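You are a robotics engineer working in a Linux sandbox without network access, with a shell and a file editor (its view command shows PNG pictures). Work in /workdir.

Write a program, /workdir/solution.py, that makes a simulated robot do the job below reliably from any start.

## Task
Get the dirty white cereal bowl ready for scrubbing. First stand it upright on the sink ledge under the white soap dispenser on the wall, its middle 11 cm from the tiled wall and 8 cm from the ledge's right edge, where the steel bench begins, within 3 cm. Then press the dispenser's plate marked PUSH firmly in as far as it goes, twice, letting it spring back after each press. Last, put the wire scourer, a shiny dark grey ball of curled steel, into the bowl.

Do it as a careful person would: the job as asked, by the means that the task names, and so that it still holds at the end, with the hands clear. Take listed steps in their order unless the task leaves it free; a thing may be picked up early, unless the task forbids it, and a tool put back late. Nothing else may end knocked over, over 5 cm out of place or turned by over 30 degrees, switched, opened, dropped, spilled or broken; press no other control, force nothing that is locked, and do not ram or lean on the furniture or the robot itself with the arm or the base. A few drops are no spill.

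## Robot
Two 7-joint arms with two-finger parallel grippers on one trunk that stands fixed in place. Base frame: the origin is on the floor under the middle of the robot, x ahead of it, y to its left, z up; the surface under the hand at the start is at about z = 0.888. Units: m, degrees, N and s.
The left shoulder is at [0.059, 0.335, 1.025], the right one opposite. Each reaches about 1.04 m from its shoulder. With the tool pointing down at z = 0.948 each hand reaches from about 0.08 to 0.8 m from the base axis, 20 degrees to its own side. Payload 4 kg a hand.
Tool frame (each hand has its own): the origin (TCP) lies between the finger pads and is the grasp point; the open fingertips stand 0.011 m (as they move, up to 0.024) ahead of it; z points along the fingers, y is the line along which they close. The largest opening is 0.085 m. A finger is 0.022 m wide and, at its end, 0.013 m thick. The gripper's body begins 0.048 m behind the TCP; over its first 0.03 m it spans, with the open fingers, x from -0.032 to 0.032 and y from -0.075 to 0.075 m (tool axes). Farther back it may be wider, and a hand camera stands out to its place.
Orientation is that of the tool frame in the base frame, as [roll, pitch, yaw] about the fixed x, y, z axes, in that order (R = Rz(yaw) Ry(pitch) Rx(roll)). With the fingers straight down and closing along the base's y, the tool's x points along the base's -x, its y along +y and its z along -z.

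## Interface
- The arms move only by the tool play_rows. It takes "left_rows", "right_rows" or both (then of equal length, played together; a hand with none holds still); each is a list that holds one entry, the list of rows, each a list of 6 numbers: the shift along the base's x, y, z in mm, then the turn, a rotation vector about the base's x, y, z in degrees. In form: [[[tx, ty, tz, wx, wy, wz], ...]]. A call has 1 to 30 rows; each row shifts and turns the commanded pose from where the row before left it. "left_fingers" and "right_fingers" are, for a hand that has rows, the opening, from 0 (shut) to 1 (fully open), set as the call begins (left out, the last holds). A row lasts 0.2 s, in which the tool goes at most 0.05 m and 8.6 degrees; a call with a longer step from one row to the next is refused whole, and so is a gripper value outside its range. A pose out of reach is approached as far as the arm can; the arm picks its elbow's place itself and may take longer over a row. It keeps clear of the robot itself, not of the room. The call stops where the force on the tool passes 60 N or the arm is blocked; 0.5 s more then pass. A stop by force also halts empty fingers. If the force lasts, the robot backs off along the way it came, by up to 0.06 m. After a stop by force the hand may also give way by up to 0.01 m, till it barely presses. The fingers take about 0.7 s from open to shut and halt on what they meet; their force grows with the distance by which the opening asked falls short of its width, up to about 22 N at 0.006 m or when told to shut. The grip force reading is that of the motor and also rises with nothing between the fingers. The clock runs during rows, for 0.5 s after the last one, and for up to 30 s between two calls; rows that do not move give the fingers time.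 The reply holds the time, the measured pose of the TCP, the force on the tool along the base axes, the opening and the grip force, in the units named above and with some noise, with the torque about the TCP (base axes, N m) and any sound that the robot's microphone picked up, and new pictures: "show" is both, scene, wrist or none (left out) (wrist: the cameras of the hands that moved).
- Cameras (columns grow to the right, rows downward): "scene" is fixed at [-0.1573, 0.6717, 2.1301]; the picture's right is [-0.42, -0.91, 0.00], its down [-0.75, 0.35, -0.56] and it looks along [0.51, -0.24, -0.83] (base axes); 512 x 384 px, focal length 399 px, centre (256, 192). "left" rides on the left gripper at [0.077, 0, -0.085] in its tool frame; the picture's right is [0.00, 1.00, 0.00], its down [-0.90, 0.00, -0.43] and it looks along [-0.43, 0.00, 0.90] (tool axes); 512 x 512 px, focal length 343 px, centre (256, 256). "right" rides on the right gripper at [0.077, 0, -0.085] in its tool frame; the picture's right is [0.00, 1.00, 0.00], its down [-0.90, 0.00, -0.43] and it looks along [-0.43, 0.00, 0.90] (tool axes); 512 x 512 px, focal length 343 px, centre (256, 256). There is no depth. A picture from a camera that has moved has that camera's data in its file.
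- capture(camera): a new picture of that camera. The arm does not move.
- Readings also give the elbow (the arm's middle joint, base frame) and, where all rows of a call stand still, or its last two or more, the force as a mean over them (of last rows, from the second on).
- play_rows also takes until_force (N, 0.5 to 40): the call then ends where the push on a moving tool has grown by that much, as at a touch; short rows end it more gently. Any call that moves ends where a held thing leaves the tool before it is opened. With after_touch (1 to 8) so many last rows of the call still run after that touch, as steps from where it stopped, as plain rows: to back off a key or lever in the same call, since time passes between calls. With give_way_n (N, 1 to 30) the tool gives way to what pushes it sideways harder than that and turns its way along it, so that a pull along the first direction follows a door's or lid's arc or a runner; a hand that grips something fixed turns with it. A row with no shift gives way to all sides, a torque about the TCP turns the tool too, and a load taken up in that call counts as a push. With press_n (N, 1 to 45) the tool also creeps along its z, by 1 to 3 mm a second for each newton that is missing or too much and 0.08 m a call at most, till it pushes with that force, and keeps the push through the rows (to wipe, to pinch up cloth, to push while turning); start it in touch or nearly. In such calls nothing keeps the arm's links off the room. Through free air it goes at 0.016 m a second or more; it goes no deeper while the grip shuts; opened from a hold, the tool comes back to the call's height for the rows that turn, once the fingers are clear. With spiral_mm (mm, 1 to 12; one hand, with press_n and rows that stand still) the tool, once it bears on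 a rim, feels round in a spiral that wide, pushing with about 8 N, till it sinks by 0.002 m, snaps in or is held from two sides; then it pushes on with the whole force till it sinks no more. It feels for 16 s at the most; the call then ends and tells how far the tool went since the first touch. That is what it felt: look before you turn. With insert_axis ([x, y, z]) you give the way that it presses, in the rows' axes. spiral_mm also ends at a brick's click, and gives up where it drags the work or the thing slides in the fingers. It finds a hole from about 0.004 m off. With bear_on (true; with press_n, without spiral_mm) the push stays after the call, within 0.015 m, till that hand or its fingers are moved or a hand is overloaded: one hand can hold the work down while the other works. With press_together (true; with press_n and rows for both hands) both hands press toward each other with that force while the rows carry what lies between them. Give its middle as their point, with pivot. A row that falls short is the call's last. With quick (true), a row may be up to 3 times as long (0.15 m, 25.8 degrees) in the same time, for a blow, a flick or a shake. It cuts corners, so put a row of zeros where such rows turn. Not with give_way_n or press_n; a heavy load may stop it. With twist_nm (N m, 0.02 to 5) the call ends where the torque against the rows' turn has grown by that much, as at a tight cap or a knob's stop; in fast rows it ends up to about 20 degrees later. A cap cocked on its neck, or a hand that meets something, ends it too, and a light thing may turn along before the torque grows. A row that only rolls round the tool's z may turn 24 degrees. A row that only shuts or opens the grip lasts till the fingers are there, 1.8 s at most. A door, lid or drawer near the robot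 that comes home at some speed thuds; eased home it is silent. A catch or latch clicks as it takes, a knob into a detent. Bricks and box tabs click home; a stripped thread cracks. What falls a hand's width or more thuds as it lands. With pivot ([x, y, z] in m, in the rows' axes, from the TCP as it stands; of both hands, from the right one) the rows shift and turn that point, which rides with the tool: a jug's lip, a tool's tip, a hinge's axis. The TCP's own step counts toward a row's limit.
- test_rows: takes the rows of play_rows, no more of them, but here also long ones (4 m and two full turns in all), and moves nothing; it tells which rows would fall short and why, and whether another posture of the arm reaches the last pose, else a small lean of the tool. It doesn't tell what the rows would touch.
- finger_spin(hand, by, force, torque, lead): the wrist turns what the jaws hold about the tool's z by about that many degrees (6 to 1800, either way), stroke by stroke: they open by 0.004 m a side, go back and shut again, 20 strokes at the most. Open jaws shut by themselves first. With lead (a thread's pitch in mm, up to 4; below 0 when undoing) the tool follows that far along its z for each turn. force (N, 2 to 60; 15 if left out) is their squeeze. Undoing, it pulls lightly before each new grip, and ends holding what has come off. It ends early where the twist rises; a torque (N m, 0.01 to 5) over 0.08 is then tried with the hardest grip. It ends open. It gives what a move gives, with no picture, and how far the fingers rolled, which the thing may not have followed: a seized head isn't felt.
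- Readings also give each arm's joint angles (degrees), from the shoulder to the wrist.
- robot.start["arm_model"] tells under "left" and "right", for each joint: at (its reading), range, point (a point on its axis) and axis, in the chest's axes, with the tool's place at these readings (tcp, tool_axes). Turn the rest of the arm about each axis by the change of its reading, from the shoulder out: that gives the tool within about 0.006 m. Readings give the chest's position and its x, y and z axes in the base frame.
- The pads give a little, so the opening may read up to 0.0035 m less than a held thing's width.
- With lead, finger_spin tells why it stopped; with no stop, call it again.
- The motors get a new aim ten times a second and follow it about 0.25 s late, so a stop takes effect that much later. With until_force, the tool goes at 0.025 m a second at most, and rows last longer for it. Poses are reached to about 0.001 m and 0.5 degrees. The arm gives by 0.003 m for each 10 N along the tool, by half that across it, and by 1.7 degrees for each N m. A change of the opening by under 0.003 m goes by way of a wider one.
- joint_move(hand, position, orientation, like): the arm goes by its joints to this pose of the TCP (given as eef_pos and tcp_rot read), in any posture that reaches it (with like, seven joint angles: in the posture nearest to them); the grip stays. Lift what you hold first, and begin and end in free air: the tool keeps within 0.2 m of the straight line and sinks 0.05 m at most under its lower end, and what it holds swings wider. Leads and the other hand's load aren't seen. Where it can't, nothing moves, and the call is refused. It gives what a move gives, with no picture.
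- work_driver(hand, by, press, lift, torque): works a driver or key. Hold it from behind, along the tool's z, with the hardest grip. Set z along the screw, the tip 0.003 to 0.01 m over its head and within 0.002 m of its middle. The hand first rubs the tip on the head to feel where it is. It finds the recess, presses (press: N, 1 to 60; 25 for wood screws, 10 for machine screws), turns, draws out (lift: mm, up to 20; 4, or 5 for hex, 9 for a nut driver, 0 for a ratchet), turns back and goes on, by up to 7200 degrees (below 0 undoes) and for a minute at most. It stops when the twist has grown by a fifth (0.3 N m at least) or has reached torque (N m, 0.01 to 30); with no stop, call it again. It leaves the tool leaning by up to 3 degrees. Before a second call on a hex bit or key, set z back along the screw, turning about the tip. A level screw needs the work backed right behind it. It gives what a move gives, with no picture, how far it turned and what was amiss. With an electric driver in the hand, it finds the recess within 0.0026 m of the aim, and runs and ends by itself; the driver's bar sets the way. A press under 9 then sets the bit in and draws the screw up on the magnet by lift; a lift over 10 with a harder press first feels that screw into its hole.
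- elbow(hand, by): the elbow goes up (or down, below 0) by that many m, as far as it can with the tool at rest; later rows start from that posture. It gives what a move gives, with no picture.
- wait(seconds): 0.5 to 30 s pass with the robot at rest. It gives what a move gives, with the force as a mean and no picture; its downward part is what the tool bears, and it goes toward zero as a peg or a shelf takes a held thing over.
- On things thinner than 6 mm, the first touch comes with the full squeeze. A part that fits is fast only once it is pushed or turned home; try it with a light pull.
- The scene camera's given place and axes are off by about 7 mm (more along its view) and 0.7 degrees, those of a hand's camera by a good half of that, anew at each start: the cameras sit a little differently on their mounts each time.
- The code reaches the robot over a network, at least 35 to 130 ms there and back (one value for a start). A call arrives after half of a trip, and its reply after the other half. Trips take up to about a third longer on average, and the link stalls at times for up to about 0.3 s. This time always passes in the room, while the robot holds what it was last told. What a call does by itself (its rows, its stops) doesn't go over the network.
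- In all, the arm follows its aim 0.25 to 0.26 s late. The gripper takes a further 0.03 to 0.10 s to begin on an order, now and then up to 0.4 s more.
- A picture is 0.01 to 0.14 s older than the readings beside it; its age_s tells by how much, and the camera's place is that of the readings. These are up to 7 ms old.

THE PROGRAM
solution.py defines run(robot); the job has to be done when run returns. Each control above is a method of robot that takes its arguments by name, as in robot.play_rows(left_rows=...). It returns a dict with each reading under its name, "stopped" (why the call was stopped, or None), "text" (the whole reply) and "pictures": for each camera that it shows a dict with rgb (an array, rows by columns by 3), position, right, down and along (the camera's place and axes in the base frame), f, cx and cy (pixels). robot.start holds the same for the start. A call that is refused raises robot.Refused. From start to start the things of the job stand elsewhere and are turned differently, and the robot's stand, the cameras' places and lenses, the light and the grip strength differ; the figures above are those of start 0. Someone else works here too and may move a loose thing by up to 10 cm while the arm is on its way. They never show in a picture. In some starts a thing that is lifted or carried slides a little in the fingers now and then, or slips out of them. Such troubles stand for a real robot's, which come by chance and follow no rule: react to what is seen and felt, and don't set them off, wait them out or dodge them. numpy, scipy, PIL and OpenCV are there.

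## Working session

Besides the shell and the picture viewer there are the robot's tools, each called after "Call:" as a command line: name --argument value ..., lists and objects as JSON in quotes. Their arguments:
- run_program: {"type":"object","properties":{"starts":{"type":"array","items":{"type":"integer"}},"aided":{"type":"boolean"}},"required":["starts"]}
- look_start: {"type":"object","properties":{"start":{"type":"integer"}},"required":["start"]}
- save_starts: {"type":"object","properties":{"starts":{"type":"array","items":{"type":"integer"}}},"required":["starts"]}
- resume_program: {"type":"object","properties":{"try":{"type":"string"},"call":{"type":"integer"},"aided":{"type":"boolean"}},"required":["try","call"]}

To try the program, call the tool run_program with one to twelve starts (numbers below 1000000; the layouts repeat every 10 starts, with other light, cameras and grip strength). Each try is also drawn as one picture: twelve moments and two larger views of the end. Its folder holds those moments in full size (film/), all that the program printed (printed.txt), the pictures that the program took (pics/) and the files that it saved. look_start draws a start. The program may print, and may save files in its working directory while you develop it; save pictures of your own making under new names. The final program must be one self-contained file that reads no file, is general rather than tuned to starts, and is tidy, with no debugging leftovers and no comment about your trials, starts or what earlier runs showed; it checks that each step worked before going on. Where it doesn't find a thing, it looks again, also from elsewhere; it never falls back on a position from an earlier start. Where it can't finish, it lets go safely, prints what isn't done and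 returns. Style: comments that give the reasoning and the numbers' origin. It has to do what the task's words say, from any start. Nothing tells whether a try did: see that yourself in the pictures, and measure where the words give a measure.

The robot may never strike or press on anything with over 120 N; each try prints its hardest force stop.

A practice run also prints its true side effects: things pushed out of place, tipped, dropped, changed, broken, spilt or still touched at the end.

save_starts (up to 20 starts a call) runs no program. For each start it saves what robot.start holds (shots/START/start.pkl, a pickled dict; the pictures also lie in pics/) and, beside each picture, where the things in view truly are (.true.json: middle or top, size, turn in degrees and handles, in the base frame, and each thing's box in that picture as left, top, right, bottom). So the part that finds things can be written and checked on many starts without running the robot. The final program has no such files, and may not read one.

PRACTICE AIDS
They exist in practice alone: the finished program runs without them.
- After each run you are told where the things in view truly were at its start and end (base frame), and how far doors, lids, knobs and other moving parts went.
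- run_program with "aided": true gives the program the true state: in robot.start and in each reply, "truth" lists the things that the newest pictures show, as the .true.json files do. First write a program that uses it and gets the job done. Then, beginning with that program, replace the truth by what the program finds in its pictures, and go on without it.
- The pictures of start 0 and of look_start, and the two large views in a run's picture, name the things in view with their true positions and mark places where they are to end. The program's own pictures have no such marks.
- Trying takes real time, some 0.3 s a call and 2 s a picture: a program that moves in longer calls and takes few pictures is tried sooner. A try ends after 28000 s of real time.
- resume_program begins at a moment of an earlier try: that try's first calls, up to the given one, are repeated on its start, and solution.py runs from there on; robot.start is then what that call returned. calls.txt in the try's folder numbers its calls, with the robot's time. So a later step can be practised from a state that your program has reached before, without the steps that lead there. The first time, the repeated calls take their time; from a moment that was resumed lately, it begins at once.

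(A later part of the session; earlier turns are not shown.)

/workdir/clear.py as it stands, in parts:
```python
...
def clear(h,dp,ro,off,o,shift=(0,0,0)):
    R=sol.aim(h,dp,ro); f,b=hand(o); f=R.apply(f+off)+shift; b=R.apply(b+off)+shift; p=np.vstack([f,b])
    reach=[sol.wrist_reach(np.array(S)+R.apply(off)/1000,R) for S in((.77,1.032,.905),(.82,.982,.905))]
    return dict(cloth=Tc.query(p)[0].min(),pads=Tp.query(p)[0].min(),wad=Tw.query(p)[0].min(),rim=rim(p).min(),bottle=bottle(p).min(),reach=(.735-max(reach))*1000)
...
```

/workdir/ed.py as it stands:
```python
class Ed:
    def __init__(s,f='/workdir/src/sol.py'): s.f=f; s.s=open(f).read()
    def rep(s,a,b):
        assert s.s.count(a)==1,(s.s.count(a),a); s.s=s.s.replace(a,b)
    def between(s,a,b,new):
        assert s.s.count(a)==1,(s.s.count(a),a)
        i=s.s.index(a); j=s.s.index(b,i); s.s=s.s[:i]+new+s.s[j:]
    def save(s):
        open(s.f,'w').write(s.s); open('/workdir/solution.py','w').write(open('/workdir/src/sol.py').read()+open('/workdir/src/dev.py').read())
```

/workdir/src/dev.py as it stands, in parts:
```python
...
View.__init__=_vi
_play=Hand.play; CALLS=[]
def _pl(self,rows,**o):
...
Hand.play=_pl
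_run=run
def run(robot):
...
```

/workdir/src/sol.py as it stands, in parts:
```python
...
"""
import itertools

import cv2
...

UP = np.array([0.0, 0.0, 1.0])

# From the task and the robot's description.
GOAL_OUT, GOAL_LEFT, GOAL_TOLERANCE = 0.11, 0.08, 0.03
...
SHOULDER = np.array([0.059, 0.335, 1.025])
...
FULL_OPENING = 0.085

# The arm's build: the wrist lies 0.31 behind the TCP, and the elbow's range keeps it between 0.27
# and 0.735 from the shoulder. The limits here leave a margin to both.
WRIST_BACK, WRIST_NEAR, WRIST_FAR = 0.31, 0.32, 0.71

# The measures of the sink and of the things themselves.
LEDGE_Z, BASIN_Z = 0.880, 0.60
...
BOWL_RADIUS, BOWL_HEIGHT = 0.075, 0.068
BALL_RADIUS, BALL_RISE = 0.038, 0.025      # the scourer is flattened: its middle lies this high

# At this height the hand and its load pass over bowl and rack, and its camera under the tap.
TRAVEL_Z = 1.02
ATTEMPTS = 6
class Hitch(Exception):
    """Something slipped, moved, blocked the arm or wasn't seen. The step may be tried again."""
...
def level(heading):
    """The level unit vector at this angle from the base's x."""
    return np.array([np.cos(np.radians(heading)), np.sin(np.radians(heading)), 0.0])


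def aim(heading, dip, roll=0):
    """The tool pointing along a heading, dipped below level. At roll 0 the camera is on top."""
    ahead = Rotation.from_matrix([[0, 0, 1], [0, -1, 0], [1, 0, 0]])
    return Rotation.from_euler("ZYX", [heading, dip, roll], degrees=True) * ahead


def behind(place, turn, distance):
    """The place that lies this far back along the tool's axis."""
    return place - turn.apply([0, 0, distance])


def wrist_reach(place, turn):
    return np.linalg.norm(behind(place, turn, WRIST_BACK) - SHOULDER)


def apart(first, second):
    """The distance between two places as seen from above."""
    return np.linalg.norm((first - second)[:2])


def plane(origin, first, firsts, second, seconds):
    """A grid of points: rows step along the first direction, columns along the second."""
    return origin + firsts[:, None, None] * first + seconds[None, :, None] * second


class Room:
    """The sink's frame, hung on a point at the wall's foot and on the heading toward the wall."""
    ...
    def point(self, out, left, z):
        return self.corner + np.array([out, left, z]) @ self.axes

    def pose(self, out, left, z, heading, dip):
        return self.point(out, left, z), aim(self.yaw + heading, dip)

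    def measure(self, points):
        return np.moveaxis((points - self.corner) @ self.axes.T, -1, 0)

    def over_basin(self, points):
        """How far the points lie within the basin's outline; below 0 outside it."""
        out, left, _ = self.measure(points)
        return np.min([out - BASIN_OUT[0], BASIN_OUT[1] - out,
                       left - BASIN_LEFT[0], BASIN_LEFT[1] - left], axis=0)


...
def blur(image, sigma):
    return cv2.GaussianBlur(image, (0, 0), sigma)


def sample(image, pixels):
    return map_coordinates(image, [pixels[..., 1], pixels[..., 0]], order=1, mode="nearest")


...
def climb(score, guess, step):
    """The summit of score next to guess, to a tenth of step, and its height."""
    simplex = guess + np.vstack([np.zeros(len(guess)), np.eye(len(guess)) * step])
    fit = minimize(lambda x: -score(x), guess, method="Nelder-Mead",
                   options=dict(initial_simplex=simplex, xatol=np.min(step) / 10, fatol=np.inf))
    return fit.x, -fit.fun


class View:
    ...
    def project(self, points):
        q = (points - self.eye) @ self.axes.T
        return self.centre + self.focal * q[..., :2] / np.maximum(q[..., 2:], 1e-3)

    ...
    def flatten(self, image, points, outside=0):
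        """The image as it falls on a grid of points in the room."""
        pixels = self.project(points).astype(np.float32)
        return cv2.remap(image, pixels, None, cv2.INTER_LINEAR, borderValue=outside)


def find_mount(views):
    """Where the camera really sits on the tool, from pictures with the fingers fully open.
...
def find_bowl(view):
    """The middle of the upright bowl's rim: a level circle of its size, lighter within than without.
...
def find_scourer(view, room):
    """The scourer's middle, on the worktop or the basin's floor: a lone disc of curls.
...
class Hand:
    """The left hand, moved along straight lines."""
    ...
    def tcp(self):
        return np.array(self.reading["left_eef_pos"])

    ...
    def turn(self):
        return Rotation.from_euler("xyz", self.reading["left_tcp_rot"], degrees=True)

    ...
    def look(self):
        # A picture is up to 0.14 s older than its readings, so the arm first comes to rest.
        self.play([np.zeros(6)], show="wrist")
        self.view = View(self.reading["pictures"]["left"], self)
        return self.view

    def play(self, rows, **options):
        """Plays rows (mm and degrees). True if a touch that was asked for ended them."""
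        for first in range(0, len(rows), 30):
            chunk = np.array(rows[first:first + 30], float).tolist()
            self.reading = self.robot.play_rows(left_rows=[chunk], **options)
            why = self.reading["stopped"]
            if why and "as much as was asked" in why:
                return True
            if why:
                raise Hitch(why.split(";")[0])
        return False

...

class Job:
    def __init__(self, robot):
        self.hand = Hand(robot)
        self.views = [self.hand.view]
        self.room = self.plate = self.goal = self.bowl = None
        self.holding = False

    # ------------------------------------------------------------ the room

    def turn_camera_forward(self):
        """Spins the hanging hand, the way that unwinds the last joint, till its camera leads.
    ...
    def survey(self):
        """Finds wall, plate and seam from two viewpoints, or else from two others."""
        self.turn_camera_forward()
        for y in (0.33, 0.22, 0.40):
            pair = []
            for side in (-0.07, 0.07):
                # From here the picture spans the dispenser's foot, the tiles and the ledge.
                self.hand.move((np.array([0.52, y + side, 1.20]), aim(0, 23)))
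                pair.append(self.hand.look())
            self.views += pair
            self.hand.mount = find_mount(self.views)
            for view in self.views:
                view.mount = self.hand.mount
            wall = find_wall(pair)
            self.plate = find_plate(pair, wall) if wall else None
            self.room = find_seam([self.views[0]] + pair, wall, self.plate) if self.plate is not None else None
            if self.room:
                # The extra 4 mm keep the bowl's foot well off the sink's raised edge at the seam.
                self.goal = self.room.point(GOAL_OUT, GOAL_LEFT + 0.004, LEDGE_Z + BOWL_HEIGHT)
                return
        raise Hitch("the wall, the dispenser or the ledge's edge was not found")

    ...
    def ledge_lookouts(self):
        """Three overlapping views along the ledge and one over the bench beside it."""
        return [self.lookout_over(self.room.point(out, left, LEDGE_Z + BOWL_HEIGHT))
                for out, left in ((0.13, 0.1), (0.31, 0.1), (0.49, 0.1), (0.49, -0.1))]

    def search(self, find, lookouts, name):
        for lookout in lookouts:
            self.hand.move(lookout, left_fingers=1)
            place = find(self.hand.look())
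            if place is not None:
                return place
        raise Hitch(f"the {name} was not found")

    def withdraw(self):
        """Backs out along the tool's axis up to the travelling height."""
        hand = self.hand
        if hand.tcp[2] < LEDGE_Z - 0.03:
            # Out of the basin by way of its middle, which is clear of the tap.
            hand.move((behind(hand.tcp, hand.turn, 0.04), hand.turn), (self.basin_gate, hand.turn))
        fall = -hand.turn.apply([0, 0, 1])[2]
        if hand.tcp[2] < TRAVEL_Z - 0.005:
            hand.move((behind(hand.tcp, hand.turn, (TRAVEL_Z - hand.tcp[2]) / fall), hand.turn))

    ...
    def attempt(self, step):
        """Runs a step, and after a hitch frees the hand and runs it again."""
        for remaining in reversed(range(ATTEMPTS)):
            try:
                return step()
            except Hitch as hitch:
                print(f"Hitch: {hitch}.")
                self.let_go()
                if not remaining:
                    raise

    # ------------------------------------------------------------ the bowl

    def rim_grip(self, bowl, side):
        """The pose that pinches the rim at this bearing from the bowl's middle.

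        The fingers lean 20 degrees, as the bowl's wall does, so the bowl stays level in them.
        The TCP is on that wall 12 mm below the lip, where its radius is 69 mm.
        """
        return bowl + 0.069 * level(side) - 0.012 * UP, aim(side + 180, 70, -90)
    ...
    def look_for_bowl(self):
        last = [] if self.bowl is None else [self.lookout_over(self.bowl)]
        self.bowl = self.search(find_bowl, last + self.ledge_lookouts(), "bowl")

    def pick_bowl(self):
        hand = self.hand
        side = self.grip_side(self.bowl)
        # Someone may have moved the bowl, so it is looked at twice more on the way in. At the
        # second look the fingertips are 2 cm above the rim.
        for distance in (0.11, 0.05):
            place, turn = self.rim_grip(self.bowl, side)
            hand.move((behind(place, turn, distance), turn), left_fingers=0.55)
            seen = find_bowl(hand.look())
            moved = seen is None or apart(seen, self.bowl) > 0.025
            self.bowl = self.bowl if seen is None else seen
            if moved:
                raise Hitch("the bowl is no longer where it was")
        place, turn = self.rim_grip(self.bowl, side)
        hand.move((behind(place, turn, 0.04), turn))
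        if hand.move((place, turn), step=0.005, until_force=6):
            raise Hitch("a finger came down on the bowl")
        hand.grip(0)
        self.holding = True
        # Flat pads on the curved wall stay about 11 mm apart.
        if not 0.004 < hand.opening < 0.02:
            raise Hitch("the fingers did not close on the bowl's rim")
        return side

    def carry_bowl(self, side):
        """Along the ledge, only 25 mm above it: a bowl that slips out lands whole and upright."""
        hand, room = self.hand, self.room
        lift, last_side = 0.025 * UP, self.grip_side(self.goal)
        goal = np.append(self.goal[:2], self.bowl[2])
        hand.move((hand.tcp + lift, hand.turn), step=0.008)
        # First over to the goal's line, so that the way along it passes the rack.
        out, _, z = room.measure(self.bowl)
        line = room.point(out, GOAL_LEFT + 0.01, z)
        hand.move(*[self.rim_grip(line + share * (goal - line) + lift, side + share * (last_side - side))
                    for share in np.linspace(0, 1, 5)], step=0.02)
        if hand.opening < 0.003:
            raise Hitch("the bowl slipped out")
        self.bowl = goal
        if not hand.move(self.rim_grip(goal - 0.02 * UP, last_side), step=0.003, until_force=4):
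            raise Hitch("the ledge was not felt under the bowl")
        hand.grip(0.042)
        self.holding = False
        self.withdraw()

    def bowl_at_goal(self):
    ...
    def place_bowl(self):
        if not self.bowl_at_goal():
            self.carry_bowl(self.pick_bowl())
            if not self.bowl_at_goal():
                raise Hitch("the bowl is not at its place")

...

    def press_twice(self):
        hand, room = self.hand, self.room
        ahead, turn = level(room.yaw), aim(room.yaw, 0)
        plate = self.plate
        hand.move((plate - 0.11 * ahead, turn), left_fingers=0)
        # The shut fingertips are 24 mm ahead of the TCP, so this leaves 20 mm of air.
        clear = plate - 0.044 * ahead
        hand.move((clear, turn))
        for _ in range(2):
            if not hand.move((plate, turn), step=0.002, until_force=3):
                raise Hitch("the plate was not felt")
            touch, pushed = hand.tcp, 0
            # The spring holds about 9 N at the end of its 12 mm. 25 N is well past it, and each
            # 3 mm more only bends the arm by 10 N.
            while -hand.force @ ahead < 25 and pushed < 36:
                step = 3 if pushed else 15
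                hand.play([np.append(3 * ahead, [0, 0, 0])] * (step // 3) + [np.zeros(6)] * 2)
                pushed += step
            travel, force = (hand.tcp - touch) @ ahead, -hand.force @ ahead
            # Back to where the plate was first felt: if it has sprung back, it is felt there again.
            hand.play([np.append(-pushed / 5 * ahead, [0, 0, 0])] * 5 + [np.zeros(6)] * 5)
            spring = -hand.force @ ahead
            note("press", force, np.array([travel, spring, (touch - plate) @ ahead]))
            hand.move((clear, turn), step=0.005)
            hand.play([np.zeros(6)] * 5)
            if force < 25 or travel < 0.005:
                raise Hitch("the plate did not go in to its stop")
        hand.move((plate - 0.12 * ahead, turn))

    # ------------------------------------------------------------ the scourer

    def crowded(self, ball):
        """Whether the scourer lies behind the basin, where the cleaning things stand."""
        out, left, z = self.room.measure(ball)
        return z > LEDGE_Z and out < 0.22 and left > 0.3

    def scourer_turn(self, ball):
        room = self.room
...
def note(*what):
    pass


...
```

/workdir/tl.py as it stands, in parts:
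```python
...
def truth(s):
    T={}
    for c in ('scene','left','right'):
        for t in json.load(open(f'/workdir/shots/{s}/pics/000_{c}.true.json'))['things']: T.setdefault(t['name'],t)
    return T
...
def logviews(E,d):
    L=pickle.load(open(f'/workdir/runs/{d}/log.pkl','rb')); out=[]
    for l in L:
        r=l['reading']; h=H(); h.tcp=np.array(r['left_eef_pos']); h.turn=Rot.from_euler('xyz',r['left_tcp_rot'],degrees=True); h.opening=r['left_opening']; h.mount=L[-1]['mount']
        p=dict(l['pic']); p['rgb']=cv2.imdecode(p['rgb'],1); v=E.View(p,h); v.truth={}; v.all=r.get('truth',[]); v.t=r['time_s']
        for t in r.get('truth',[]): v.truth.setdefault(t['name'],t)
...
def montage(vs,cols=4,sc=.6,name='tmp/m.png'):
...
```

```bash
cd /workdir
cat > tmp/a.py <<'E'
import sys; sys.path.insert(0,'/workdir')
from tl import *; import sol
sol.note=lambda k,s,v: print(k,round(s,2),end=' ')
ims=[]
for d in('014_start0','014_start1','014_start3'):
    vs=logviews(sol,d); m=sol.find_mount(vs[:1]); print()
    S=np.array(vs[1].truth['wire scourer']['centre']); room=sol.Room(np.array([S[0]+.13,S[1]-.742,0]),0)
    for v in vs: v.mount=m
    for v in vs[1:3]:
        b=sol.find_scourer(v,room); print(None if b is None else (np.round((b-S)*1000,1),np.round(v.turn.inv().apply(b-S)*1000,1)))
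    ims+=[vs[i] for i in(1,2,3,6,9)]
montage(ims,5,.7)
for S in((.77,1.032,.905),(.82,.982,.905),(.82,.932,.905),(.77,.982,.905)):
    print([(dp,h,round(735-1000*sol.wrist_reach(sol.behind(np.array(S),sol.aim(h,dp),.011),sol.aim(h,dp)))) for dp in(30,32,34,36,38) for h in(40,)])
E
python tmp/a.py; grep -h "until" runs/014_start*/moves.txt | cut -c1-150
```

```text
mount 0.71 
scourer 0.89 (array([-6. , -0.6,  0. ]), array([ 2.9, -3.2, -4.3]))
scourer 0.8 (array([-6.3, -1.4,  0. ]), array([ 2.4, -3.4, -4.9]))
mount 0.76 
scourer 0.91 (array([-3.2,  3.8,  0. ]), array([ 4.7, -1.5,  0. ]))
scourer 0.85 (array([-4.4,  0.3,  0. ]), array([ 2.3, -2.6, -2.6]))
mount 0.77 
scourer 0.92 (array([-3.5,  2. ,  0. ]), array([ 3.5, -1.8, -1.1]))
scourer 0.86 (array([-4.2, -0.8,  0. ]), array([ 1.5, -2.7, -3. ]))
[(30, 40, 15), (32, 40, 9), (34, 40, 2), (36, 40, -5), (38, 40, -13)]
[(30, 40, 13), (32, 40, 7), (34, 40, 0), (36, 40, -7), (38, 40, -15)]
[(30, 40, 44), (32, 40, 38), (34, 40, 31), (36, 40, 24), (38, 40, 16)]
[(30, 40, 50), (32, 40, 44), (34, 40, 37), (36, 40, 30), (38, 40, 22)]
22.6 n13 {'until_force': 4} p[0.7595, 1.0225, 0.9138] F[0.7, 0.3, 0.1] op0.0766 q[-52, 78, -31, 24, -147, -21, 100] el[0.3142, 0.6601, 1.1119] 
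21.0 n13 {'until_force': 4} p[0.7643, 0.9757, 0.9138] F[0.2, 0.4, 0.1] op0.0763 q[-54, 76, -51, 34, -110, -28, 83] el[0.2905, 0.665, 1.1289] 
21.1 n13 {'until_force': 4} p[0.7632, 0.9769, 0.9113] F[0.4, -0.1, 0.0] op0.0806 q[-36, 73, 35, 32, -56, 30, -47] el[0.3853, 0.5688, 1.1449] 
```

View /workdir/tmp/m.png

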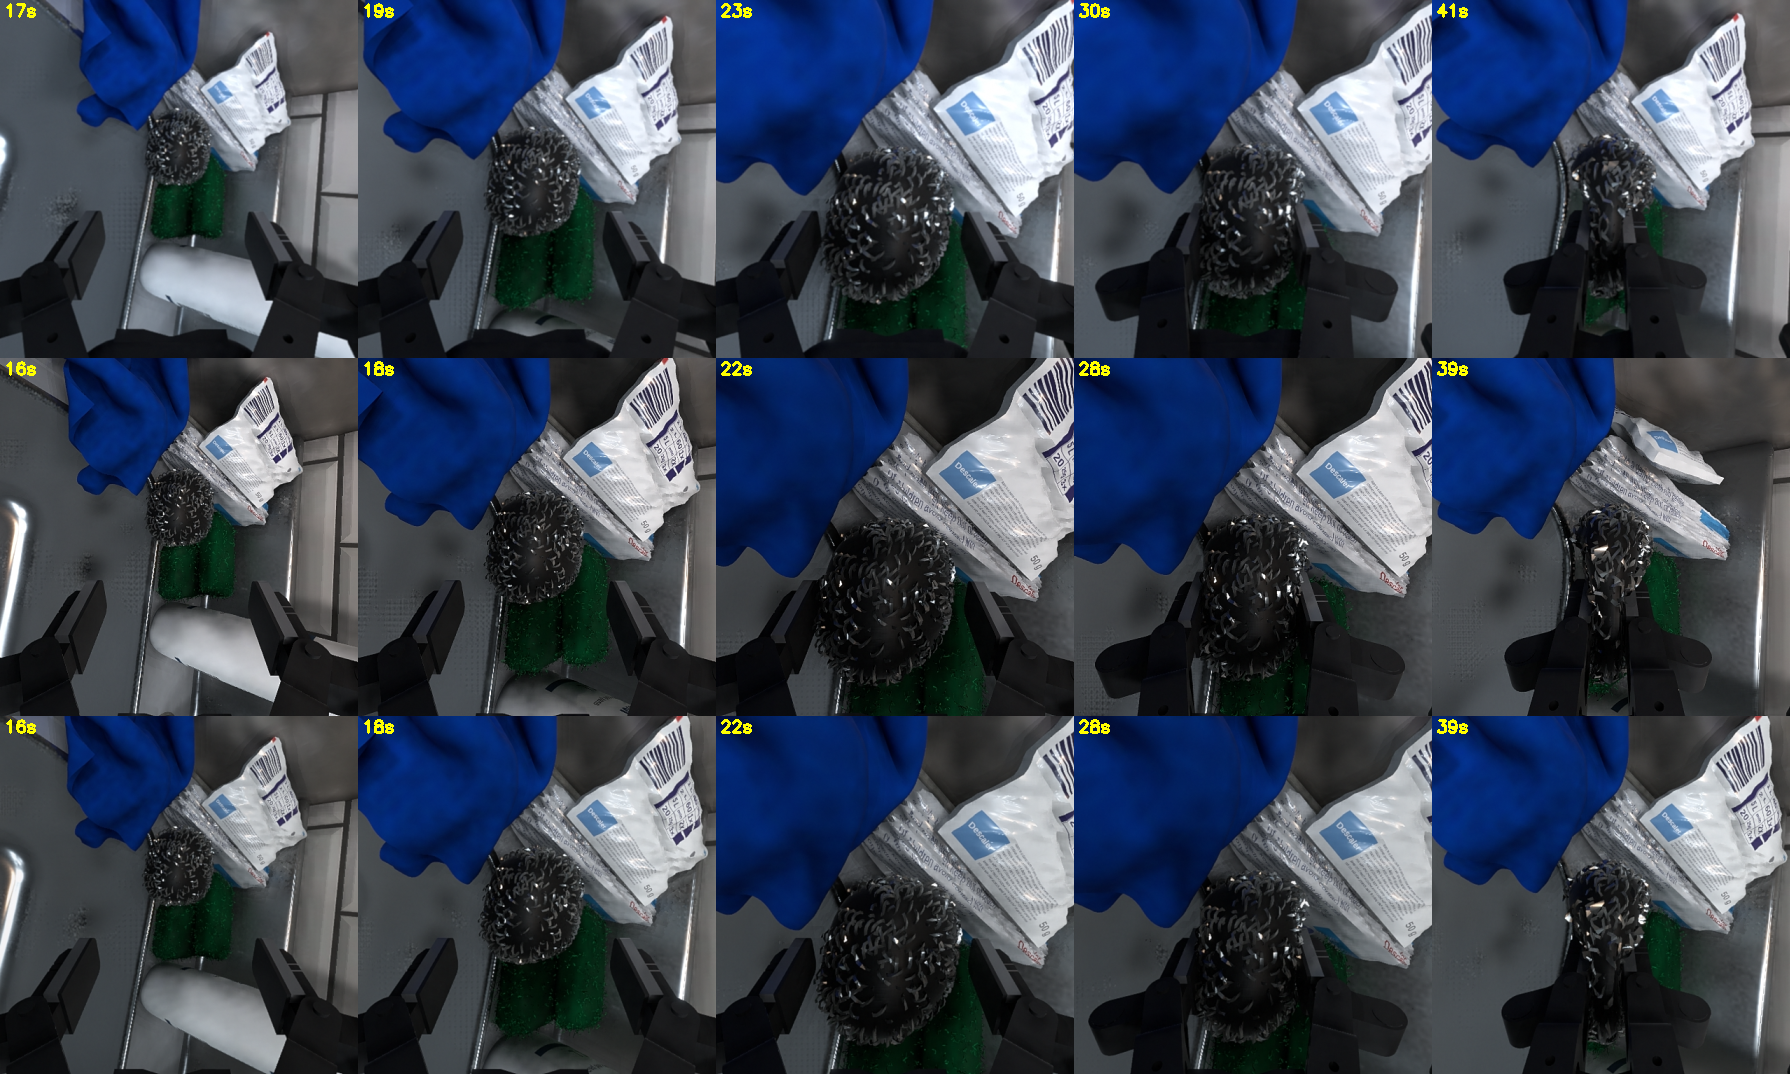

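```bash
cd /workdir
cat > tmp/a.py <<'E'
import sys; sys.path.insert(0,'/workdir')
from tl import *; import sol
from sol import *
spokes = np.array([level(angle) for angle in range(0, 360, 6)])
def mk(view):
    image=blur(view.log,1.0)
    def contrast(centre):
        rim = view.project(centre + BOWL_RADIUS * spokes)
        along = np.roll(rim, 1, 0) - np.roll(rim, -1, 0)
        along *= 2 / np.linalg.norm(along, axis=1, keepdims=True)
        across, along = (np.abs(sample(image, rim + step) - sample(image, rim - step)) for step in (along[:, ::-1] * [1, -1], along))
        return np.tanh((across - along) / 0.15).mean()
    return contrast
rng=np.random.default_rng(0); ims=[]
for d in sorted(glob.glob('runs/01[01]_*')):
    for v in logviews(sol,d[5:]):
        if abs(v.opening-.047)>.003 or 'cereal bowl' not in v.truth: continue
        c=np.array(v.truth['cereal bowl']['centre'])+[0,0,.034]; f=mk(v)
        r=[climb(f,c+rng.normal(0,.002,3),.002) for _ in range(6)]
        w=[climb(f,c+level(rng.uniform(0,360))*rng.uniform(.015,.1),.002) for _ in range(20)]
        w=[s for p,s in w if apart(p,c)>.008]
        print(d[5:],'%.0f z%.3f'%(v.t,v.tcp[2]),'right',np.round([s for p,s in r],2),'err',np.round([apart(p,c)*1000 for p,s in r]),'wrong %.2f'%max(w))
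        if max(s for p,s in r)<.55:
            for p in v.project(c+BOWL_RADIUS*spokes[::2]): cv2.circle(v.rgb,tuple(int(x) for x in p),1,(255,0,0),-1)
            ims.append(v)
montage(ims[:8],4,.8)
E
python tmp/a.py
```

```text
010_start0 30 z1.040 right [0.72 0.72 0.72 0.72 0.72 0.72] err [1. 1. 1. 1. 0. 1.] wrong 0.23
010_start0 32 z0.983 right [0.69 0.52 0.23 0.7  0.67 0.68] err [1. 2. 2. 2. 1. 1.] wrong 0.20
010_start2 30 z1.039 right [0.49 0.49 0.8  0.8  0.81 0.47] err [5. 5. 2. 2. 2. 4.] wrong 0.17
010_start2 32 z0.983 right [0.69 0.69 0.68 0.69 0.42 0.69] err [2. 3. 2. 2. 8. 3.] wrong 0.25
011_start21 31 z1.029 right [0.61 0.61 0.73 0.62 0.68 0.32] err [1. 1. 3. 1. 5. 2.] wrong 0.22
011_start21 33 z0.984 right [0.59 0.48 0.6  0.64 0.64 0.52] err [0. 3. 0. 2. 2. 1.] wrong 0.34
011_start23 31 z1.034 right [0.41 0.41 0.41 0.63 0.77 0.38] err [2. 2. 2. 2. 3. 4.] wrong 0.21
011_start23 33 z0.981 right [0.48 0.32 0.26 0.31 0.45 0.48] err [2. 2. 2. 5. 1. 2.] wrong 0.17
011_start23 40 z1.033 right [0.71 0.66 0.75 0.66 0.66 0.75] err [5. 3. 4. 3. 3. 4.] wrong 0.12
011_start23 42 z0.980 right [0.48 0.49 0.27 0.49 0.49 0.29] err [2. 2. 4. 2. 2. 4.] wrong 0.14
011_start23 49 z1.035 right [0.81 0.81 0.81 0.81 0.65 0.81] err [3. 3. 3. 3. 2. 3.] wrong 0.27
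011_start23 51 z0.984 right [0.53 0.28 0.27 0.53 0.52 0.53] err [2. 3. 3. 2. 2. 2.] wrong 0.17
011_start23 58 z1.034 right [0.63 0.63 0.75 0.75 0.75 0.63] err [3. 3. 3. 3. 3. 3.] wrong 0.16
011_start23 60 z0.981 right [0.48 0.29 0.32 0.21 0.39 0.29] err [1. 1. 3. 5. 1. 2.] wrong 0.18
011_start24 30 z1.034 right [0.75 0.75 0.75 0.39 0.75 0.75] err [2. 2. 2. 5. 2. 2.] wrong 0.17
011_start24 32 z0.982 right [0.65 0.65 0.39 0.65 0.66 0.65] err [2. 1. 5. 1. 4. 1.] wrong 0.12
011_start24 39 z1.036 right [0.75 0.75 0.75 0.75 0.75 0.39] err [2. 2. 2. 2. 2. 5.] wrong 0.25
011_start24 41 z0.979 right [0.58 0.25 0.58 0.57 0.57 0.57] err [2. 6. 2. 1. 0. 3.] wrong 0.20
011_start24 48 z1.037 right [0.73 0.74 0.73 0.57 0.49 0.73] err [4. 4. 3. 1. 4. 3.] wrong 0.23
011_start24 50 z0.983 right [0.32 0.28 0.26 0.3  0.28 0.29] err [5. 6. 4. 3. 4. 4.] wrong 0.15
011_start24 57 z1.035 right [0.76 0.75 0.75 0.76 0.77 0.7 ] err [3. 2. 2. 3. 3. 1.] wrong 0.25
011_start24 63 z1.034 right [0.74 0.74 0.74 0.74 0.74 0.74] err [2. 2. 2. 2. 2. 2.] wrong 0.23
011_start24 65 z0.981 right [0.58 0.61 0.62 0.29 0.58 0.55] err [3. 1. 1. 3. 3. 2.] wrong 0.16
011_start24 71 z1.034 right [0.39 0.55 0.76 0.77 0.77 0.74] err [5. 2. 3. 3. 3. 4.] wrong 0.17
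011_start24 74 z0.978 right [0.33 0.54 0.52 0.36 0.4  0.24] err [5. 0. 4. 5. 3. 5.] wrong 0.12
011_start25 31 z1.034 right [0.76 0.76 0.76 0.76 0.76 0.76] err [3. 3. 3. 3. 3. 3.] wrong 0.29
011_start25 33 z0.979 right [0.5  0.49 0.47 0.49 0.51 0.5 ] err [0. 5. 1. 5. 3. 0.] wrong 0.21
011_start25 40 z1.033 right [0.77 0.77 0.72 0.77 0.71 0.73] err [3. 3. 2. 3. 2. 2.] wrong 0.21
011_start25 42 z0.978 right [0.54 0.24 0.54 0.54 0.54 0.54] err [1. 7. 1. 1. 1. 1.] wrong 0.13
011_start25 49 z1.032 right [0.7  0.7  0.69 0.7  0.7  0.7 ] err [2. 4. 2. 2. 4. 2.] wrong 0.33
011_start25 51 z0.977 right [0.33 0.49 0.55 0.25 0.5  0.28] err [2. 1. 3. 7. 1. 3.] wrong 0.18
011_start25 59 z1.031 right [0.74 0.71 0.75 0.74 0.74 0.74] err [3. 2. 5. 3. 3. 2.] wrong 0.16
011_start25 61 z0.978 right [0.57 0.57 0.57 0.2  0.57 0.57] err [1. 1. 1. 2. 1. 1.] wrong 0.21
011_start26 30 z1.033 right [0.77 0.52 0.76 0.76 0.77 0.76] err [3. 4. 1. 1. 3. 1.] wrong 0.21
011_start26 32 z0.983 right [0.64 0.72 0.72 0.72 0.72 0.72] err [2. 4. 4. 4. 4. 4.] wrong 0.23
011_start26 39 z1.037 right [0.71 0.71 0.84 0.84 0.84 0.71] err [1. 1. 3. 4. 3. 1.] wrong 0.23
011_start26 41 z0.984 right [0.72 0.64 0.42 0.72 0.65 0.72] err [5. 2. 4. 5. 2. 4.] wrong 0.17
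011_start27 31 z1.040 right [0.81 0.8  0.85 0.81 0.85 0.85] err [5. 5. 1. 5. 1. 1.] wrong 0.14
011_start27 33 z0.984 right [0.77 0.79 0.79 0.79 0.78 0.77] err [4. 4. 0. 0. 4. 1.] wrong 0.23
011_start27 42 z1.038 right [0.34 0.82 0.83 0.81 0.83 0.83] err [3. 5. 1. 5. 1. 1.] wrong 0.26
011_start27 44 z0.982 right [0.59 0.59 0.59 0.62 0.59 0.59] err [4. 4. 1. 0. 0. 1.] wrong 0.26
011_start28 31 z1.042 right [0.91 0.91 0.91 0.91 0.91 0.91] err [1. 1. 1. 1. 1. 1.] wrong 0.19
011_start28 33 z0.982 right [0.51 0.51 0.43 0.44 0.51 0.51] err [1. 0. 3. 4. 1. 0.] wrong 0.25
011_start28 43 z1.039 right [0.9 0.9 0.9 0.9 0.9 0.9] err [1. 1. 1. 1. 1. 1.] wrong 0.37
011_start28 45 z0.983 right [0.68 0.67 0.62 0.62 0.62 0.45] err [0. 0. 3. 3. 3. 3.] wrong 0.28
011_start29 32 z1.040 right [0.81 0.85 0.85 0.85 0.85 0.82] err [5. 1. 2. 1. 1. 6.] wrong 0.25
011_start29 35 z0.984 right [0.67 0.73 0.73 0.6  0.43 0.73] err [2. 4. 4. 1. 4. 4.] wrong 0.21
011_start29 44 z1.038 right [0.86 0.82 0.86 0.82 0.86 0.86] err [1. 5. 2. 5. 1. 1.] wrong 0.24
011_start29 46 z0.984 right [0.35 0.73 0.73 0.64 0.64 0.73] err [3. 1. 1. 3. 4. 1.] wrong 0.16
```

```bash
cd /workdir && python - <<'E'
from ed import Ed
e=Ed()
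e.between('def find_bowl(view):','def wire_map','''def find_bowl(view, expected=None):
    """The middle of the upright bowl's rim: a level circle of its size, lighter within than without.

    The size tells it from the plate and the ramekin, the closed sharp edge from glare on steel.
    """
    cell = 0.002
    spokes = np.array([level(angle) for angle in range(0, 360, 6)])
    points = plane(UP * (LEDGE_Z + BOWL_HEIGHT), level(0), np.arange(0.1, 1.1, cell),
                   level(90), np.arange(-0.3, 1.0, cell))
    flat = view.flatten(blur(view.log, 1.0), points, np.nan)
    votes = np.zeros_like(flat)
    for spoke in spokes[:, :2]:
        inner, outer = (np.roll(flat, -np.round(spoke * radius / cell).astype(int), (0, 1))
                        for radius in (BOWL_RADIUS - 0.003, BOWL_RADIUS + 0.003))
        votes += np.nan_to_num(np.tanh((inner - outer) / 0.2))
    guesses = [points[np.unravel_index(np.argmax(votes), votes.shape)]]
    if expected is not None:
        guesses.append(expected)

    def fit(guess):
        # The lip is about 4 mm wide, however many pixels that makes from here.
        width = max(0.004 * view.focal / np.linalg.norm(guess - view.eye), 4)
        image = blur(view.log, width / 4)

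        def contrast(centre):
            # Glare can be lighter than the bowl, so here a step either way counts, as far as it
            # is across the rim and not along it.
            rim = view.project(centre + BOWL_RADIUS * spokes)
            along = np.roll(rim, 1, 0) - np.roll(rim, -1, 0)
            along *= width / 2 / np.linalg.norm(along, axis=1, keepdims=True)
            across, along = (np.abs(sample(image, rim + step) - sample(image, rim - step))
                             for step in (along[:, ::-1] * [1, -1], along))
            return np.tanh((across - along) / 0.15).mean()

        around = guess + np.array(list(itertools.product(np.arange(-3, 4) * cell, repeat=3)))
        return climb(contrast, max(around, key=contrast), cell / 2)

    centre, score = max(map(fit, guesses), key=lambda found: found[1])
    note("bowl", score, centre)
    # Up close the fingers hide part of the rim, so less will do to confirm an expected place.
    enough = 0.4 if expected is not None and apart(centre, expected) < 0.01 else 0.6
    return centre if score > enough and abs(centre[2] - LEDGE_Z - BOWL_HEIGHT) < 0.02 else None


''')
e.save()
E
cat > t_bowl.py <<'E'
import sys; sys.path.insert(0,'/workdir')
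from tl import *; import sol
from sol import *
from multiprocessing import Pool
last=[]
sol.note=lambda k,s,v: last.append((s,v))
def one(d):
    rng=np.random.default_rng(0); o=[]; c=None
    for v in logviews(sol,d[5:]):
        if 'cereal bowl' in v.truth: c=np.array(v.truth['cereal bowl']['centre'])+[0,0,.034]
        if c is None: continue
        px=v.project(c); vis=(px>40).all() and (px<470).all() and (c-v.eye)@v.axes[2]>.05
        kind='close' if abs(v.opening-.047)<.003 else 'far'
        if vis:
            find_bowl(v,c+rng.normal(0,.003,3) if kind=='close' else None); s,p=last[-1]; o.append((kind+'%.0f'%(v.tcp[2]>1.0),s,apart(p,c)*1000,(p-c)[2]*1000,d[5:],v.t))
        if kind=='close':   # score of a wrong expectation alone
            g=c+level(rng.uniform(0,360))*rng.uniform(.025,.1); mx=max
            sol.max=lambda it,*a,**k: (list(it)[-1] if isinstance(it,map) else mx(it,*a,**k)); find_bowl(v,g); del sol.max; s,p=last[-1]; o.append(('wrong',s,apart(p,c)*1000,0,d[5:],v.t))
        elif not vis:
            find_bowl(v); s,p=last[-1]
            if apart(p,c)>.01: o.append(('absent',s,apart(p,c)*1000,0,d[5:],v.t))
    return o
R=sum(Pool(4).map(one,sorted(glob.glob(sys.argv[1]))),[])
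for k in sorted({r[0] for r in R}):
    A=sorted([r for r in R if r[0]==k],key=lambda r:r[1]); print(k,len(A),'scores',np.round([r[1] for r in A[:5]+A[-4:]],2),'err max %.1f mean %.1f dz %.1f+-%.1f'%(max(r[2] for r in A),np.mean([r[2] for r in A]),np.mean([r[3] for r in A]),np.std([r[3] for r in A])), [(r[4],round(r[5]),round(r[1],2)) for r in A if r[2]>8 and k not in('wrong','absent')])
E
nproc; time python t_bowl.py 'runs/01[01]_*'
```

```text
2
absent 42 scores [0.   0.   0.   0.   0.   0.43 0.46 0.47 0.54] err max 792.2 mean 518.8 dz 0.0+-0.0 []
close0 23 scores [0.47 0.47 0.48 0.51 0.52 0.75 0.75 0.78 0.83] err max 5.5 mean 3.9 dz -4.0+-1.8 []
close1 25 scores [0.71 0.72 0.72 0.73 0.73 0.87 0.87 0.89 0.9 ] err max 5.7 mean 3.4 dz -3.8+-2.1 []
far1 78 scores [0.39 0.55 0.68 0.74 0.75 1.   1.   1.   1.  ] err max 13.6 mean 2.2 dz -1.8+-3.9 [('011_start28', 0, np.float64(0.91)), ('011_start29', 0, np.float64(0.98))]
wrong 49 scores [-0.03 -0.02 -0.01  0.    0.    0.25  0.26  0.26  0.39] err max 100.7 mean 75.0 dz 0.0+-0.0 []
real	0m54.036s
user	1m32.667s
sys	0m7.858s
```

```bash
cd /workdir && cp src/sol.py tmp/sol_v1.py && python - <<'E'
from ed import Ed
e=Ed()
e.rep('''# The arm's build: the wrist lies 0.31 behind the TCP, and the elbow's range keeps it between 0.27
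# and 0.735 from the shoulder. The limits here leave a margin to both.
WRIST_BACK, WRIST_NEAR, WRIST_FAR = 0.31, 0.32, 0.71
''','''# The arm's build: the wrist lies 0.31 behind the TCP, and the elbow's range keeps it between 0.27
# and 0.735 from the shoulder. The limits here leave a margin to both.
WRIST_BACK, WRIST_NEAR, WRIST_FAR = 0.31, 0.32, 0.728
''')
e.rep('''BALL_RADIUS, BALL_RISE = 0.038, 0.025      # the scourer is flattened: its middle lies this high
''','''BALL_RADIUS, BALL_RISE = 0.038, 0.025      # the scourer is flattened: its middle lies this high
PLATE_STROKE = 0.012
''')
e.between('    def play(self, rows, **options):','class Job:','''    def call(self, control, **arguments):
        """Calls one of the robot's controls. True if a touch that was asked for ended it."""
        try:
            self.reading = control(**arguments)
        except self.robot.Refused as refusal:
            raise Hitch(refusal) from refusal
        why = self.reading["stopped"]
        if why and "as much as was asked" not in why:
            raise Hitch(why.split(";")[0])
        return bool(why)

    def play(self, rows, **options):
        """Plays rows (mm and degrees), 30 to a call, up to the first touch."""
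        rows = np.array(rows, float).tolist()
        return any(self.call(self.robot.play_rows, left_rows=[rows[first:first + 30]], **options)
                   for first in range(0, len(rows), 30))

    def move(self, *poses, step=0.035, **options):
        """Goes through the poses, step m and 7 degrees a row at most. True if it touched."""
        rows, place, turn = [], self.tcp, self.turn
        for next_place, next_turn in poses:
            shift, spin = next_place - place, (next_turn * turn.inv()).as_rotvec(degrees=True)
            count = int(max(np.linalg.norm(shift) / step, np.linalg.norm(spin) / 7)) + 1
            rows += [np.append(1000 * shift, spin) / count] * count
            place, turn = next_place, next_turn
        if self.play(rows, **options):
            return True
        if np.linalg.norm(self.tcp - place) > 0.015 or np.degrees((turn * self.turn.inv()).magnitude()) > 8:
            raise Hitch("the arm fell short of a pose")
        return False

    def grip(self, opening):
        """Sets the fingers to an opening in m; the rows at rest give them their 0.7 s."""
        self.play([REST] * 3, left_fingers=opening / FULL_OPENING)

    def unwind(self):
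        """Turns back the rolling joints (the odd ones) if one has come near its limit.

        At the pose chosen the upper arm stands upright and the wrist is straight. The axes of
        these joints then pair up, so the hand stays in place while they turn.
        """
        if np.abs(self.reading["left_joint angles"][::2]).max() > 130:
            with contextlib.suppress(Hitch):
                self.move((np.array([0.57, SHOULDER[1], 1.12]), aim(0, 30)))
            self.call(self.robot.joint_move, hand="left", position=self.reading["left_eef_pos"],
                      orientation=self.reading["left_tcp_rot"], like=[0, 0, 0, 125, 0, 0, 0])


''')
e.rep('import itertools\n','import contextlib\nimport itertools\n')
e.rep('UP = np.array([0.0, 0.0, 1.0])\n','UP = np.array([0.0, 0.0, 1.0])\nREST = np.zeros(6)      # a row that stands still\n')
e.rep('self.play([np.zeros(6)], show="wrist")','self.play([REST], show="wrist")')
e.rep('''        self.holding = False

    # ------------------------------------------------------------ the room''','''        self.release = None     # while something is held, the opening that frees it

    # ------------------------------------------------------------ the room''')
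e.between('    def withdraw(self):','    # ------------------------------------------------------------ the bowl','''    def above_basin(self, z):
        """The basin's middle, which keeps the hand 14 cm from the tap's spout."""
        return self.room.point(0.40, 0.47, z)

    def withdraw(self):
        """Backs out along the tool's axis and up to where the way to any lookout is free."""
        hand = self.hand
        place, turn = hand.tcp, hand.turn
        if place[2] < LEDGE_Z - 0.03:
            hand.move((behind(place, turn, 0.04), turn), (self.above_basin(LEDGE_Z), turn))
        elif place[2] < TRAVEL_Z - 0.005:
            fall = -turn.apply([0, 0, 1])[2]
            hand.move((behind(place, turn, (TRAVEL_Z - place[2]) / fall), turn))
        if self.room.measure(hand.tcp)[1] > 0.3:
            hand.move((self.above_basin(TRAVEL_Z), turn))

    def let_go(self):
        self.hand.grip(self.release)
        self.release = None
        self.withdraw()

    def recover(self):
        """Sets down what the fingers still hold, on whatever is below, and frees the arm."""
        hand = self.hand
        if self.release is None:
            self.withdraw()
        else:
            if hand.opening > 0.003:
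                floor = BASIN_Z if self.room.over_basin(hand.tcp) > 0.06 else LEDGE_Z
                with contextlib.suppress(Hitch):
                    hand.move((np.append(hand.tcp[:2], floor + 0.035), hand.turn), step=0.005, until_force=3)
            self.let_go()
        hand.unwind()

    def attempt(self, step):
        """Runs a step, and after a hitch recovers and runs it again."""
        for _ in range(ATTEMPTS):
            try:
                return step()
            except Hitch as hitch:
                print(f"Hitch: {hitch}.")
                self.recover()
        raise Hitch(f"{ATTEMPTS} attempts failed")

''')
e.rep('seen = find_bowl(hand.look())\n            moved','seen = find_bowl(hand.look(), self.bowl)\n            moved')
e.rep('''        hand.grip(0)
        self.holding = True
        # Flat pads''','''        self.release = 0.042
        hand.grip(0)
        # Flat pads''')
e.rep('''        hand.grip(0.042)
        self.holding = False
        self.withdraw()
''','''        self.let_go()
''')
e.between('    def press_twice(self):','    # ------------------------------------------------------------ the scourer','''    def before_plate(self, distance):
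        return self.plate - distance * level(self.room.yaw), aim(self.room.yaw, 0)

    def press_plate(self):
        hand, ahead = self.hand, level(self.room.yaw)

        def push(distance):
            """Shifts the aim ahead, 3 mm a row at most, and gives the force once at rest."""
            count = int(np.ceil(abs(distance) / 0.003))
            hand.play([np.append(1000 * distance / count * ahead, [0, 0, 0])] * count + [REST] * 4)
            return -hand.force @ ahead

        hand.move(self.before_plate(0.12), left_fingers=0)
        # The shut fingertips are 24 mm ahead of the TCP, so this leaves 20 mm of air.
        hand.move(self.before_plate(0.044))
        if not hand.move(self.before_plate(0), step=0.002, until_force=3):
            raise Hitch("the plate was not felt")
        touch = hand.tcp
        # The spring holds about 9 N at the end of its stroke. 25 N is well past that, and each
        # 3 mm more only bends the arm by 10 N.
        force = push(PLATE_STROKE)
        while force < 25 and (hand.tcp - touch) @ ahead < 3 * PLATE_STROKE:
            force = push(0.003)
        travel = (hand.tcp - touch) @ ahead
        # Back by the arm's bend and half the stroke: a plate that springs back is still felt there.
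        spring = push(-0.0003 * (force - 5) - PLATE_STROKE / 2)
        note("press", force, np.array([travel, spring, (hand.tcp - touch) @ ahead]))
        hand.move(self.before_plate(0.044), step=0.005)
        hand.move(self.before_plate(0.12))
        if force < 25 or travel < PLATE_STROKE / 3:
            raise Hitch("the plate did not go in to its stop")
        if spring < 1:
            raise Hitch("the plate did not spring back")

''')
i=e.s.index('    def crowded(self, ball):')
e.s=e.s[:i]+'''    def back_ledge_grip(self, ball):
        """The tool's turn, the TCP's offset and the ball's thickness between the fingers, for a
        scourer among the cleaning things behind the basin.

        The hand comes from over the basin, the one free side; a heading of 40 passes between the
        bottles and the cupboard. It dips as far as the arm's reach allows, up to 36, beyond which
        the fingertips would meet what stands behind the ball.
        """
        for dip in range(36, 20, -1):
            turn = aim(self.room.yaw + 40, dip)
            if wrist_reach(behind(ball, turn, 0.008), turn) < WRIST_FAR:
                break
        # The TCP stops 8 mm short of the ball's middle: deep enough for a firm hold.
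        short = turn.apply([0, 0, -0.008])
        if self.room.over_basin(ball) > -0.012:
            # It overhangs the basin. One finger goes under it and one over it, which leaves alone
            # what lies to either side. The lower one leans left, away from the rim.
            return aim(self.room.yaw + 40, dip, -76), short, 0.058
        # From both sides, with the finger that is over the ledge raised.
        return aim(self.room.yaw + 40, dip, -10), short + 0.006 * UP, 0.070

    def open_grip(self, ball):
        """The same for a scourer that lies free: a steep grasp, in reach, that keeps clear of the
        basin's sides, the wall with its dispenser and the bowl."""
        # The hand as balls (x, y, z, radius in the tool frame) at the fingertips, the knuckles,
        # the camera and along the wrist.
        parts = np.array([[0, 0.048, 0.005, 0.012], [0, -0.048, 0.005, 0.012], [0, 0.055, -0.06, 0.025],
                          [0, -0.055, -0.06, 0.025], [0.07, 0, -0.09, 0.04], [0, 0, -0.15, 0.05],
                          [0, 0, -0.23, 0.05], [0, 0, -WRIST_BACK, 0.06]])
        bearing = np.degrees(np.arctan2(*(ball - SHOULDER)[1::-1]))
        best, choice = -np.inf, None
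        for swing, dip, roll in itertools.product(range(-30, 31, 15), range(40, 81, 5), range(-75, 76, 15)):
            turn = aim(bearing + swing, dip, roll)
            if not WRIST_NEAR < wrist_reach(ball, turn) < WRIST_FAR:
                continue
            points = ball + turn.apply(parts[:, :3])
            out, _, z = self.room.measure(points)
            gaps = np.min([np.maximum(z - LEDGE_Z, self.room.over_basin(points)),
                           out - np.where(z > 1.0, 0.12, 0.03),
                           np.linalg.norm(points - self.bowl + 0.02 * UP, axis=1) - BOWL_RADIUS], axis=0)
            # Each mm of gap up to 15 is worth 30 degrees of deviation from the plain grasp.
            worth = 30000 * np.minimum(gaps - parts[:, 3], 0.015).sum() - abs(swing) - abs(roll) - abs(dip - 70)
            if worth > best:
                best, choice = worth, turn
        if choice is None:
            raise Hitch("the scourer is out of reach")
        # The fingertips end 24 mm ahead of the TCP when shut, and must stay off the floor.
        return choice, 0.004 * UP, 0.070

    def look_for_scourer(self):
        # Starting from the dispenser, the elbow stays ahead of the shoulder on the way over.
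        self.hand.move(self.before_plate(0.12))
        # Behind the basin, down into its far and its near half, then the ledge.
        lookouts = [self.room.pose(*pose) for pose in ((0.40, 0.49, 1.06, 42, 27), (0.40, 0.42, 1.04, 25, 50),
                                                       (0.48, 0.42, 1.08, 25, 75))]
        return self.search(lambda view: find_scourer(view, self.room), lookouts + self.ledge_lookouts(), "scourer")

    def pick_scourer(self, ball):
        hand = self.hand
        out, left, z = self.room.measure(ball)
        on_back_ledge = z > LEDGE_Z and out < 0.22 and left > 0.3
        turn, offset, thickness = self.back_ledge_grip(ball) if on_back_ledge else self.open_grip(ball)
        if z < LEDGE_Z:
            hand.move((self.above_basin(TRAVEL_Z), turn), (self.above_basin(LEDGE_Z), turn))
        for distance in (0.13, 0.06):
            hand.move((behind(ball + offset, turn, distance), turn), left_fingers=0.080 / FULL_OPENING)
            seen = find_scourer(hand.look(), self.room)
            if seen is None or np.linalg.norm(seen - ball) > 0.03:
                raise Hitch("the scourer is no longer where it was")
            ball = seen
        hand.move((behind(ball + offset, turn, 0.05), turn))
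        if hand.move((ball + offset, turn), step=0.004, until_force=6):
            raise Hitch("a finger met something beside the scourer")
        self.release = 0.078
        self.ease_out(thickness)
        # The ball squeezes to 10 mm or more.
        if hand.opening < 0.004:
            raise Hitch("the fingers closed on nothing")

    def ease_out(self, thickness):
        """Closes in stages while drawing back and up, and squeezes only once the ball is free.

        The fingertips advance as they close and the soft ball bulges; either would push it into
        what stands behind it.
        """
        hand = self.hand
        back = hand.turn.apply([0, 0, -1]) * [1, 1, 0]
        back /= np.linalg.norm(back)
        # The opening as a share of the ball's thickness, then the mm back and up.
        for share, away, rise in ((1.03, 0, 0), (0.9, 1, 2), (0.76, 2, 5), (0.62, 4, 5)):
            row = np.append(away * back + rise * UP, [0, 0, 0]) / 2
            hand.play([row, row], left_fingers=share * thickness / FULL_OPENING)
        hand.move((hand.tcp + 0.025 * back + 0.02 * UP, hand.turn), step=0.006)
        for opening in (0.021, 0.010):
            hand.play([REST], left_fingers=opening / FULL_OPENING)
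        hand.grip(0)

    def deliver_scourer(self):
        hand, room = self.hand, self.room
        self.withdraw()
        # From the second pose the bowl shows above the ball in the fingers.
        hand.move(room.pose(0.33, 0.16, 1.04, 10, 48), room.pose(0.26, 0.09, 1.07, 0, 50))
        seen = find_bowl(hand.look(), self.bowl)
        if hand.opening < 0.004 or seen is None:
            raise Hitch("the scourer slipped out" if hand.opening < 0.004 else "the bowl is no longer where it was")
        self.bowl = seen
        out, left, z = room.measure(seen)
        # The camera stands 14 cm above the TCP and the dispenser hangs 20 cm above the rim, so
        # the hand comes in low and at a slant. At the rim's height the ball meets the bottom.
        hand.move(room.pose(out + 0.04, left, z + 0.06, 0, 50), step=0.02)
        hand.move(room.pose(out + 0.01, left, z, 0, 50), step=0.005, until_force=4)
        self.let_go()

    def in_bowl(self, ball):
        return ball is not None and apart(ball, self.bowl) < BOWL_RADIUS - BALL_RADIUS / 2

    def place_scourer(self):
        ball = self.look_for_scourer()
        if not self.in_bowl(ball):
            self.pick_scourer(ball)
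            self.deliver_scourer()
            self.look_for_bowl()
            if not self.in_bowl(find_scourer(self.hand.view, self.room)):
                raise Hitch("the scourer is not in the bowl")

    def finish(self):
        """Makes sure that the bowl is still at its place, and takes the hand well clear."""
        self.place_bowl()
        self.hand.move(self.room.pose(0.36, 0.10, 1.16, 0, 40))


def run(robot):
    job = Job(robot)
    to_do = {"the bowl under the dispenser": job.place_bowl,
             "the first press": job.press_plate,
             "the second press": job.press_plate,
             "the scourer into the bowl": job.place_scourer,
             "the last check of the bowl's place": job.finish}
    try:
        job.survey()
        for name, step in list(to_do.items()):
            job.attempt(step)
            del to_do[name]
        print("Done.")
    except Hitch as hitch:
        print(f"Stopped: {hitch}. Not done: {'; '.join(to_do)}.")
'''
e.rep('''        self.turn_camera_forward()
        for y in''','''        self.bowl = find_bowl(self.hand.view)
        self.turn_camera_forward()
        for y in''')
e.save()
# dev wrapper: log through Hand.call, track neighbours
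s=open('src/dev.py').read()
i=s.index('_play=Hand.play'); j=s.index('_run=run')
s=s[:i]+'''_call=Hand.call; CALLS=[]; SEEN={}
def _cl(self,control,**o):
    try: return _call(self,control,**o)
    finally:
        r=self.reading; n=len(o.pop('left_rows',[[]])[0]); CALLS.append(f"{r['time_s']:.1f} n{n} { {k[:6]:(round(v,2) if isinstance(v,float) else v) for k,v in o.items()} } p{r['left_eef_pos']} F{r['left_wrist_force']} op{r['left_opening']} q{[round(x) for x in r['left_joint angles']]} {(r['stopped'] or '')[:90]}")
Hand.call=_cl
'''+s[j:]
open('src/dev.py','w').write(s); Ed().save()
E
python -c "import ast;ast.parse(open('/workdir/solution.py').read())"; grep -n "holding\|basin_gate\|np.zeros(6)" src/sol.py
```

```text
20:REST = np.zeros(6)      # a row that stands still
```

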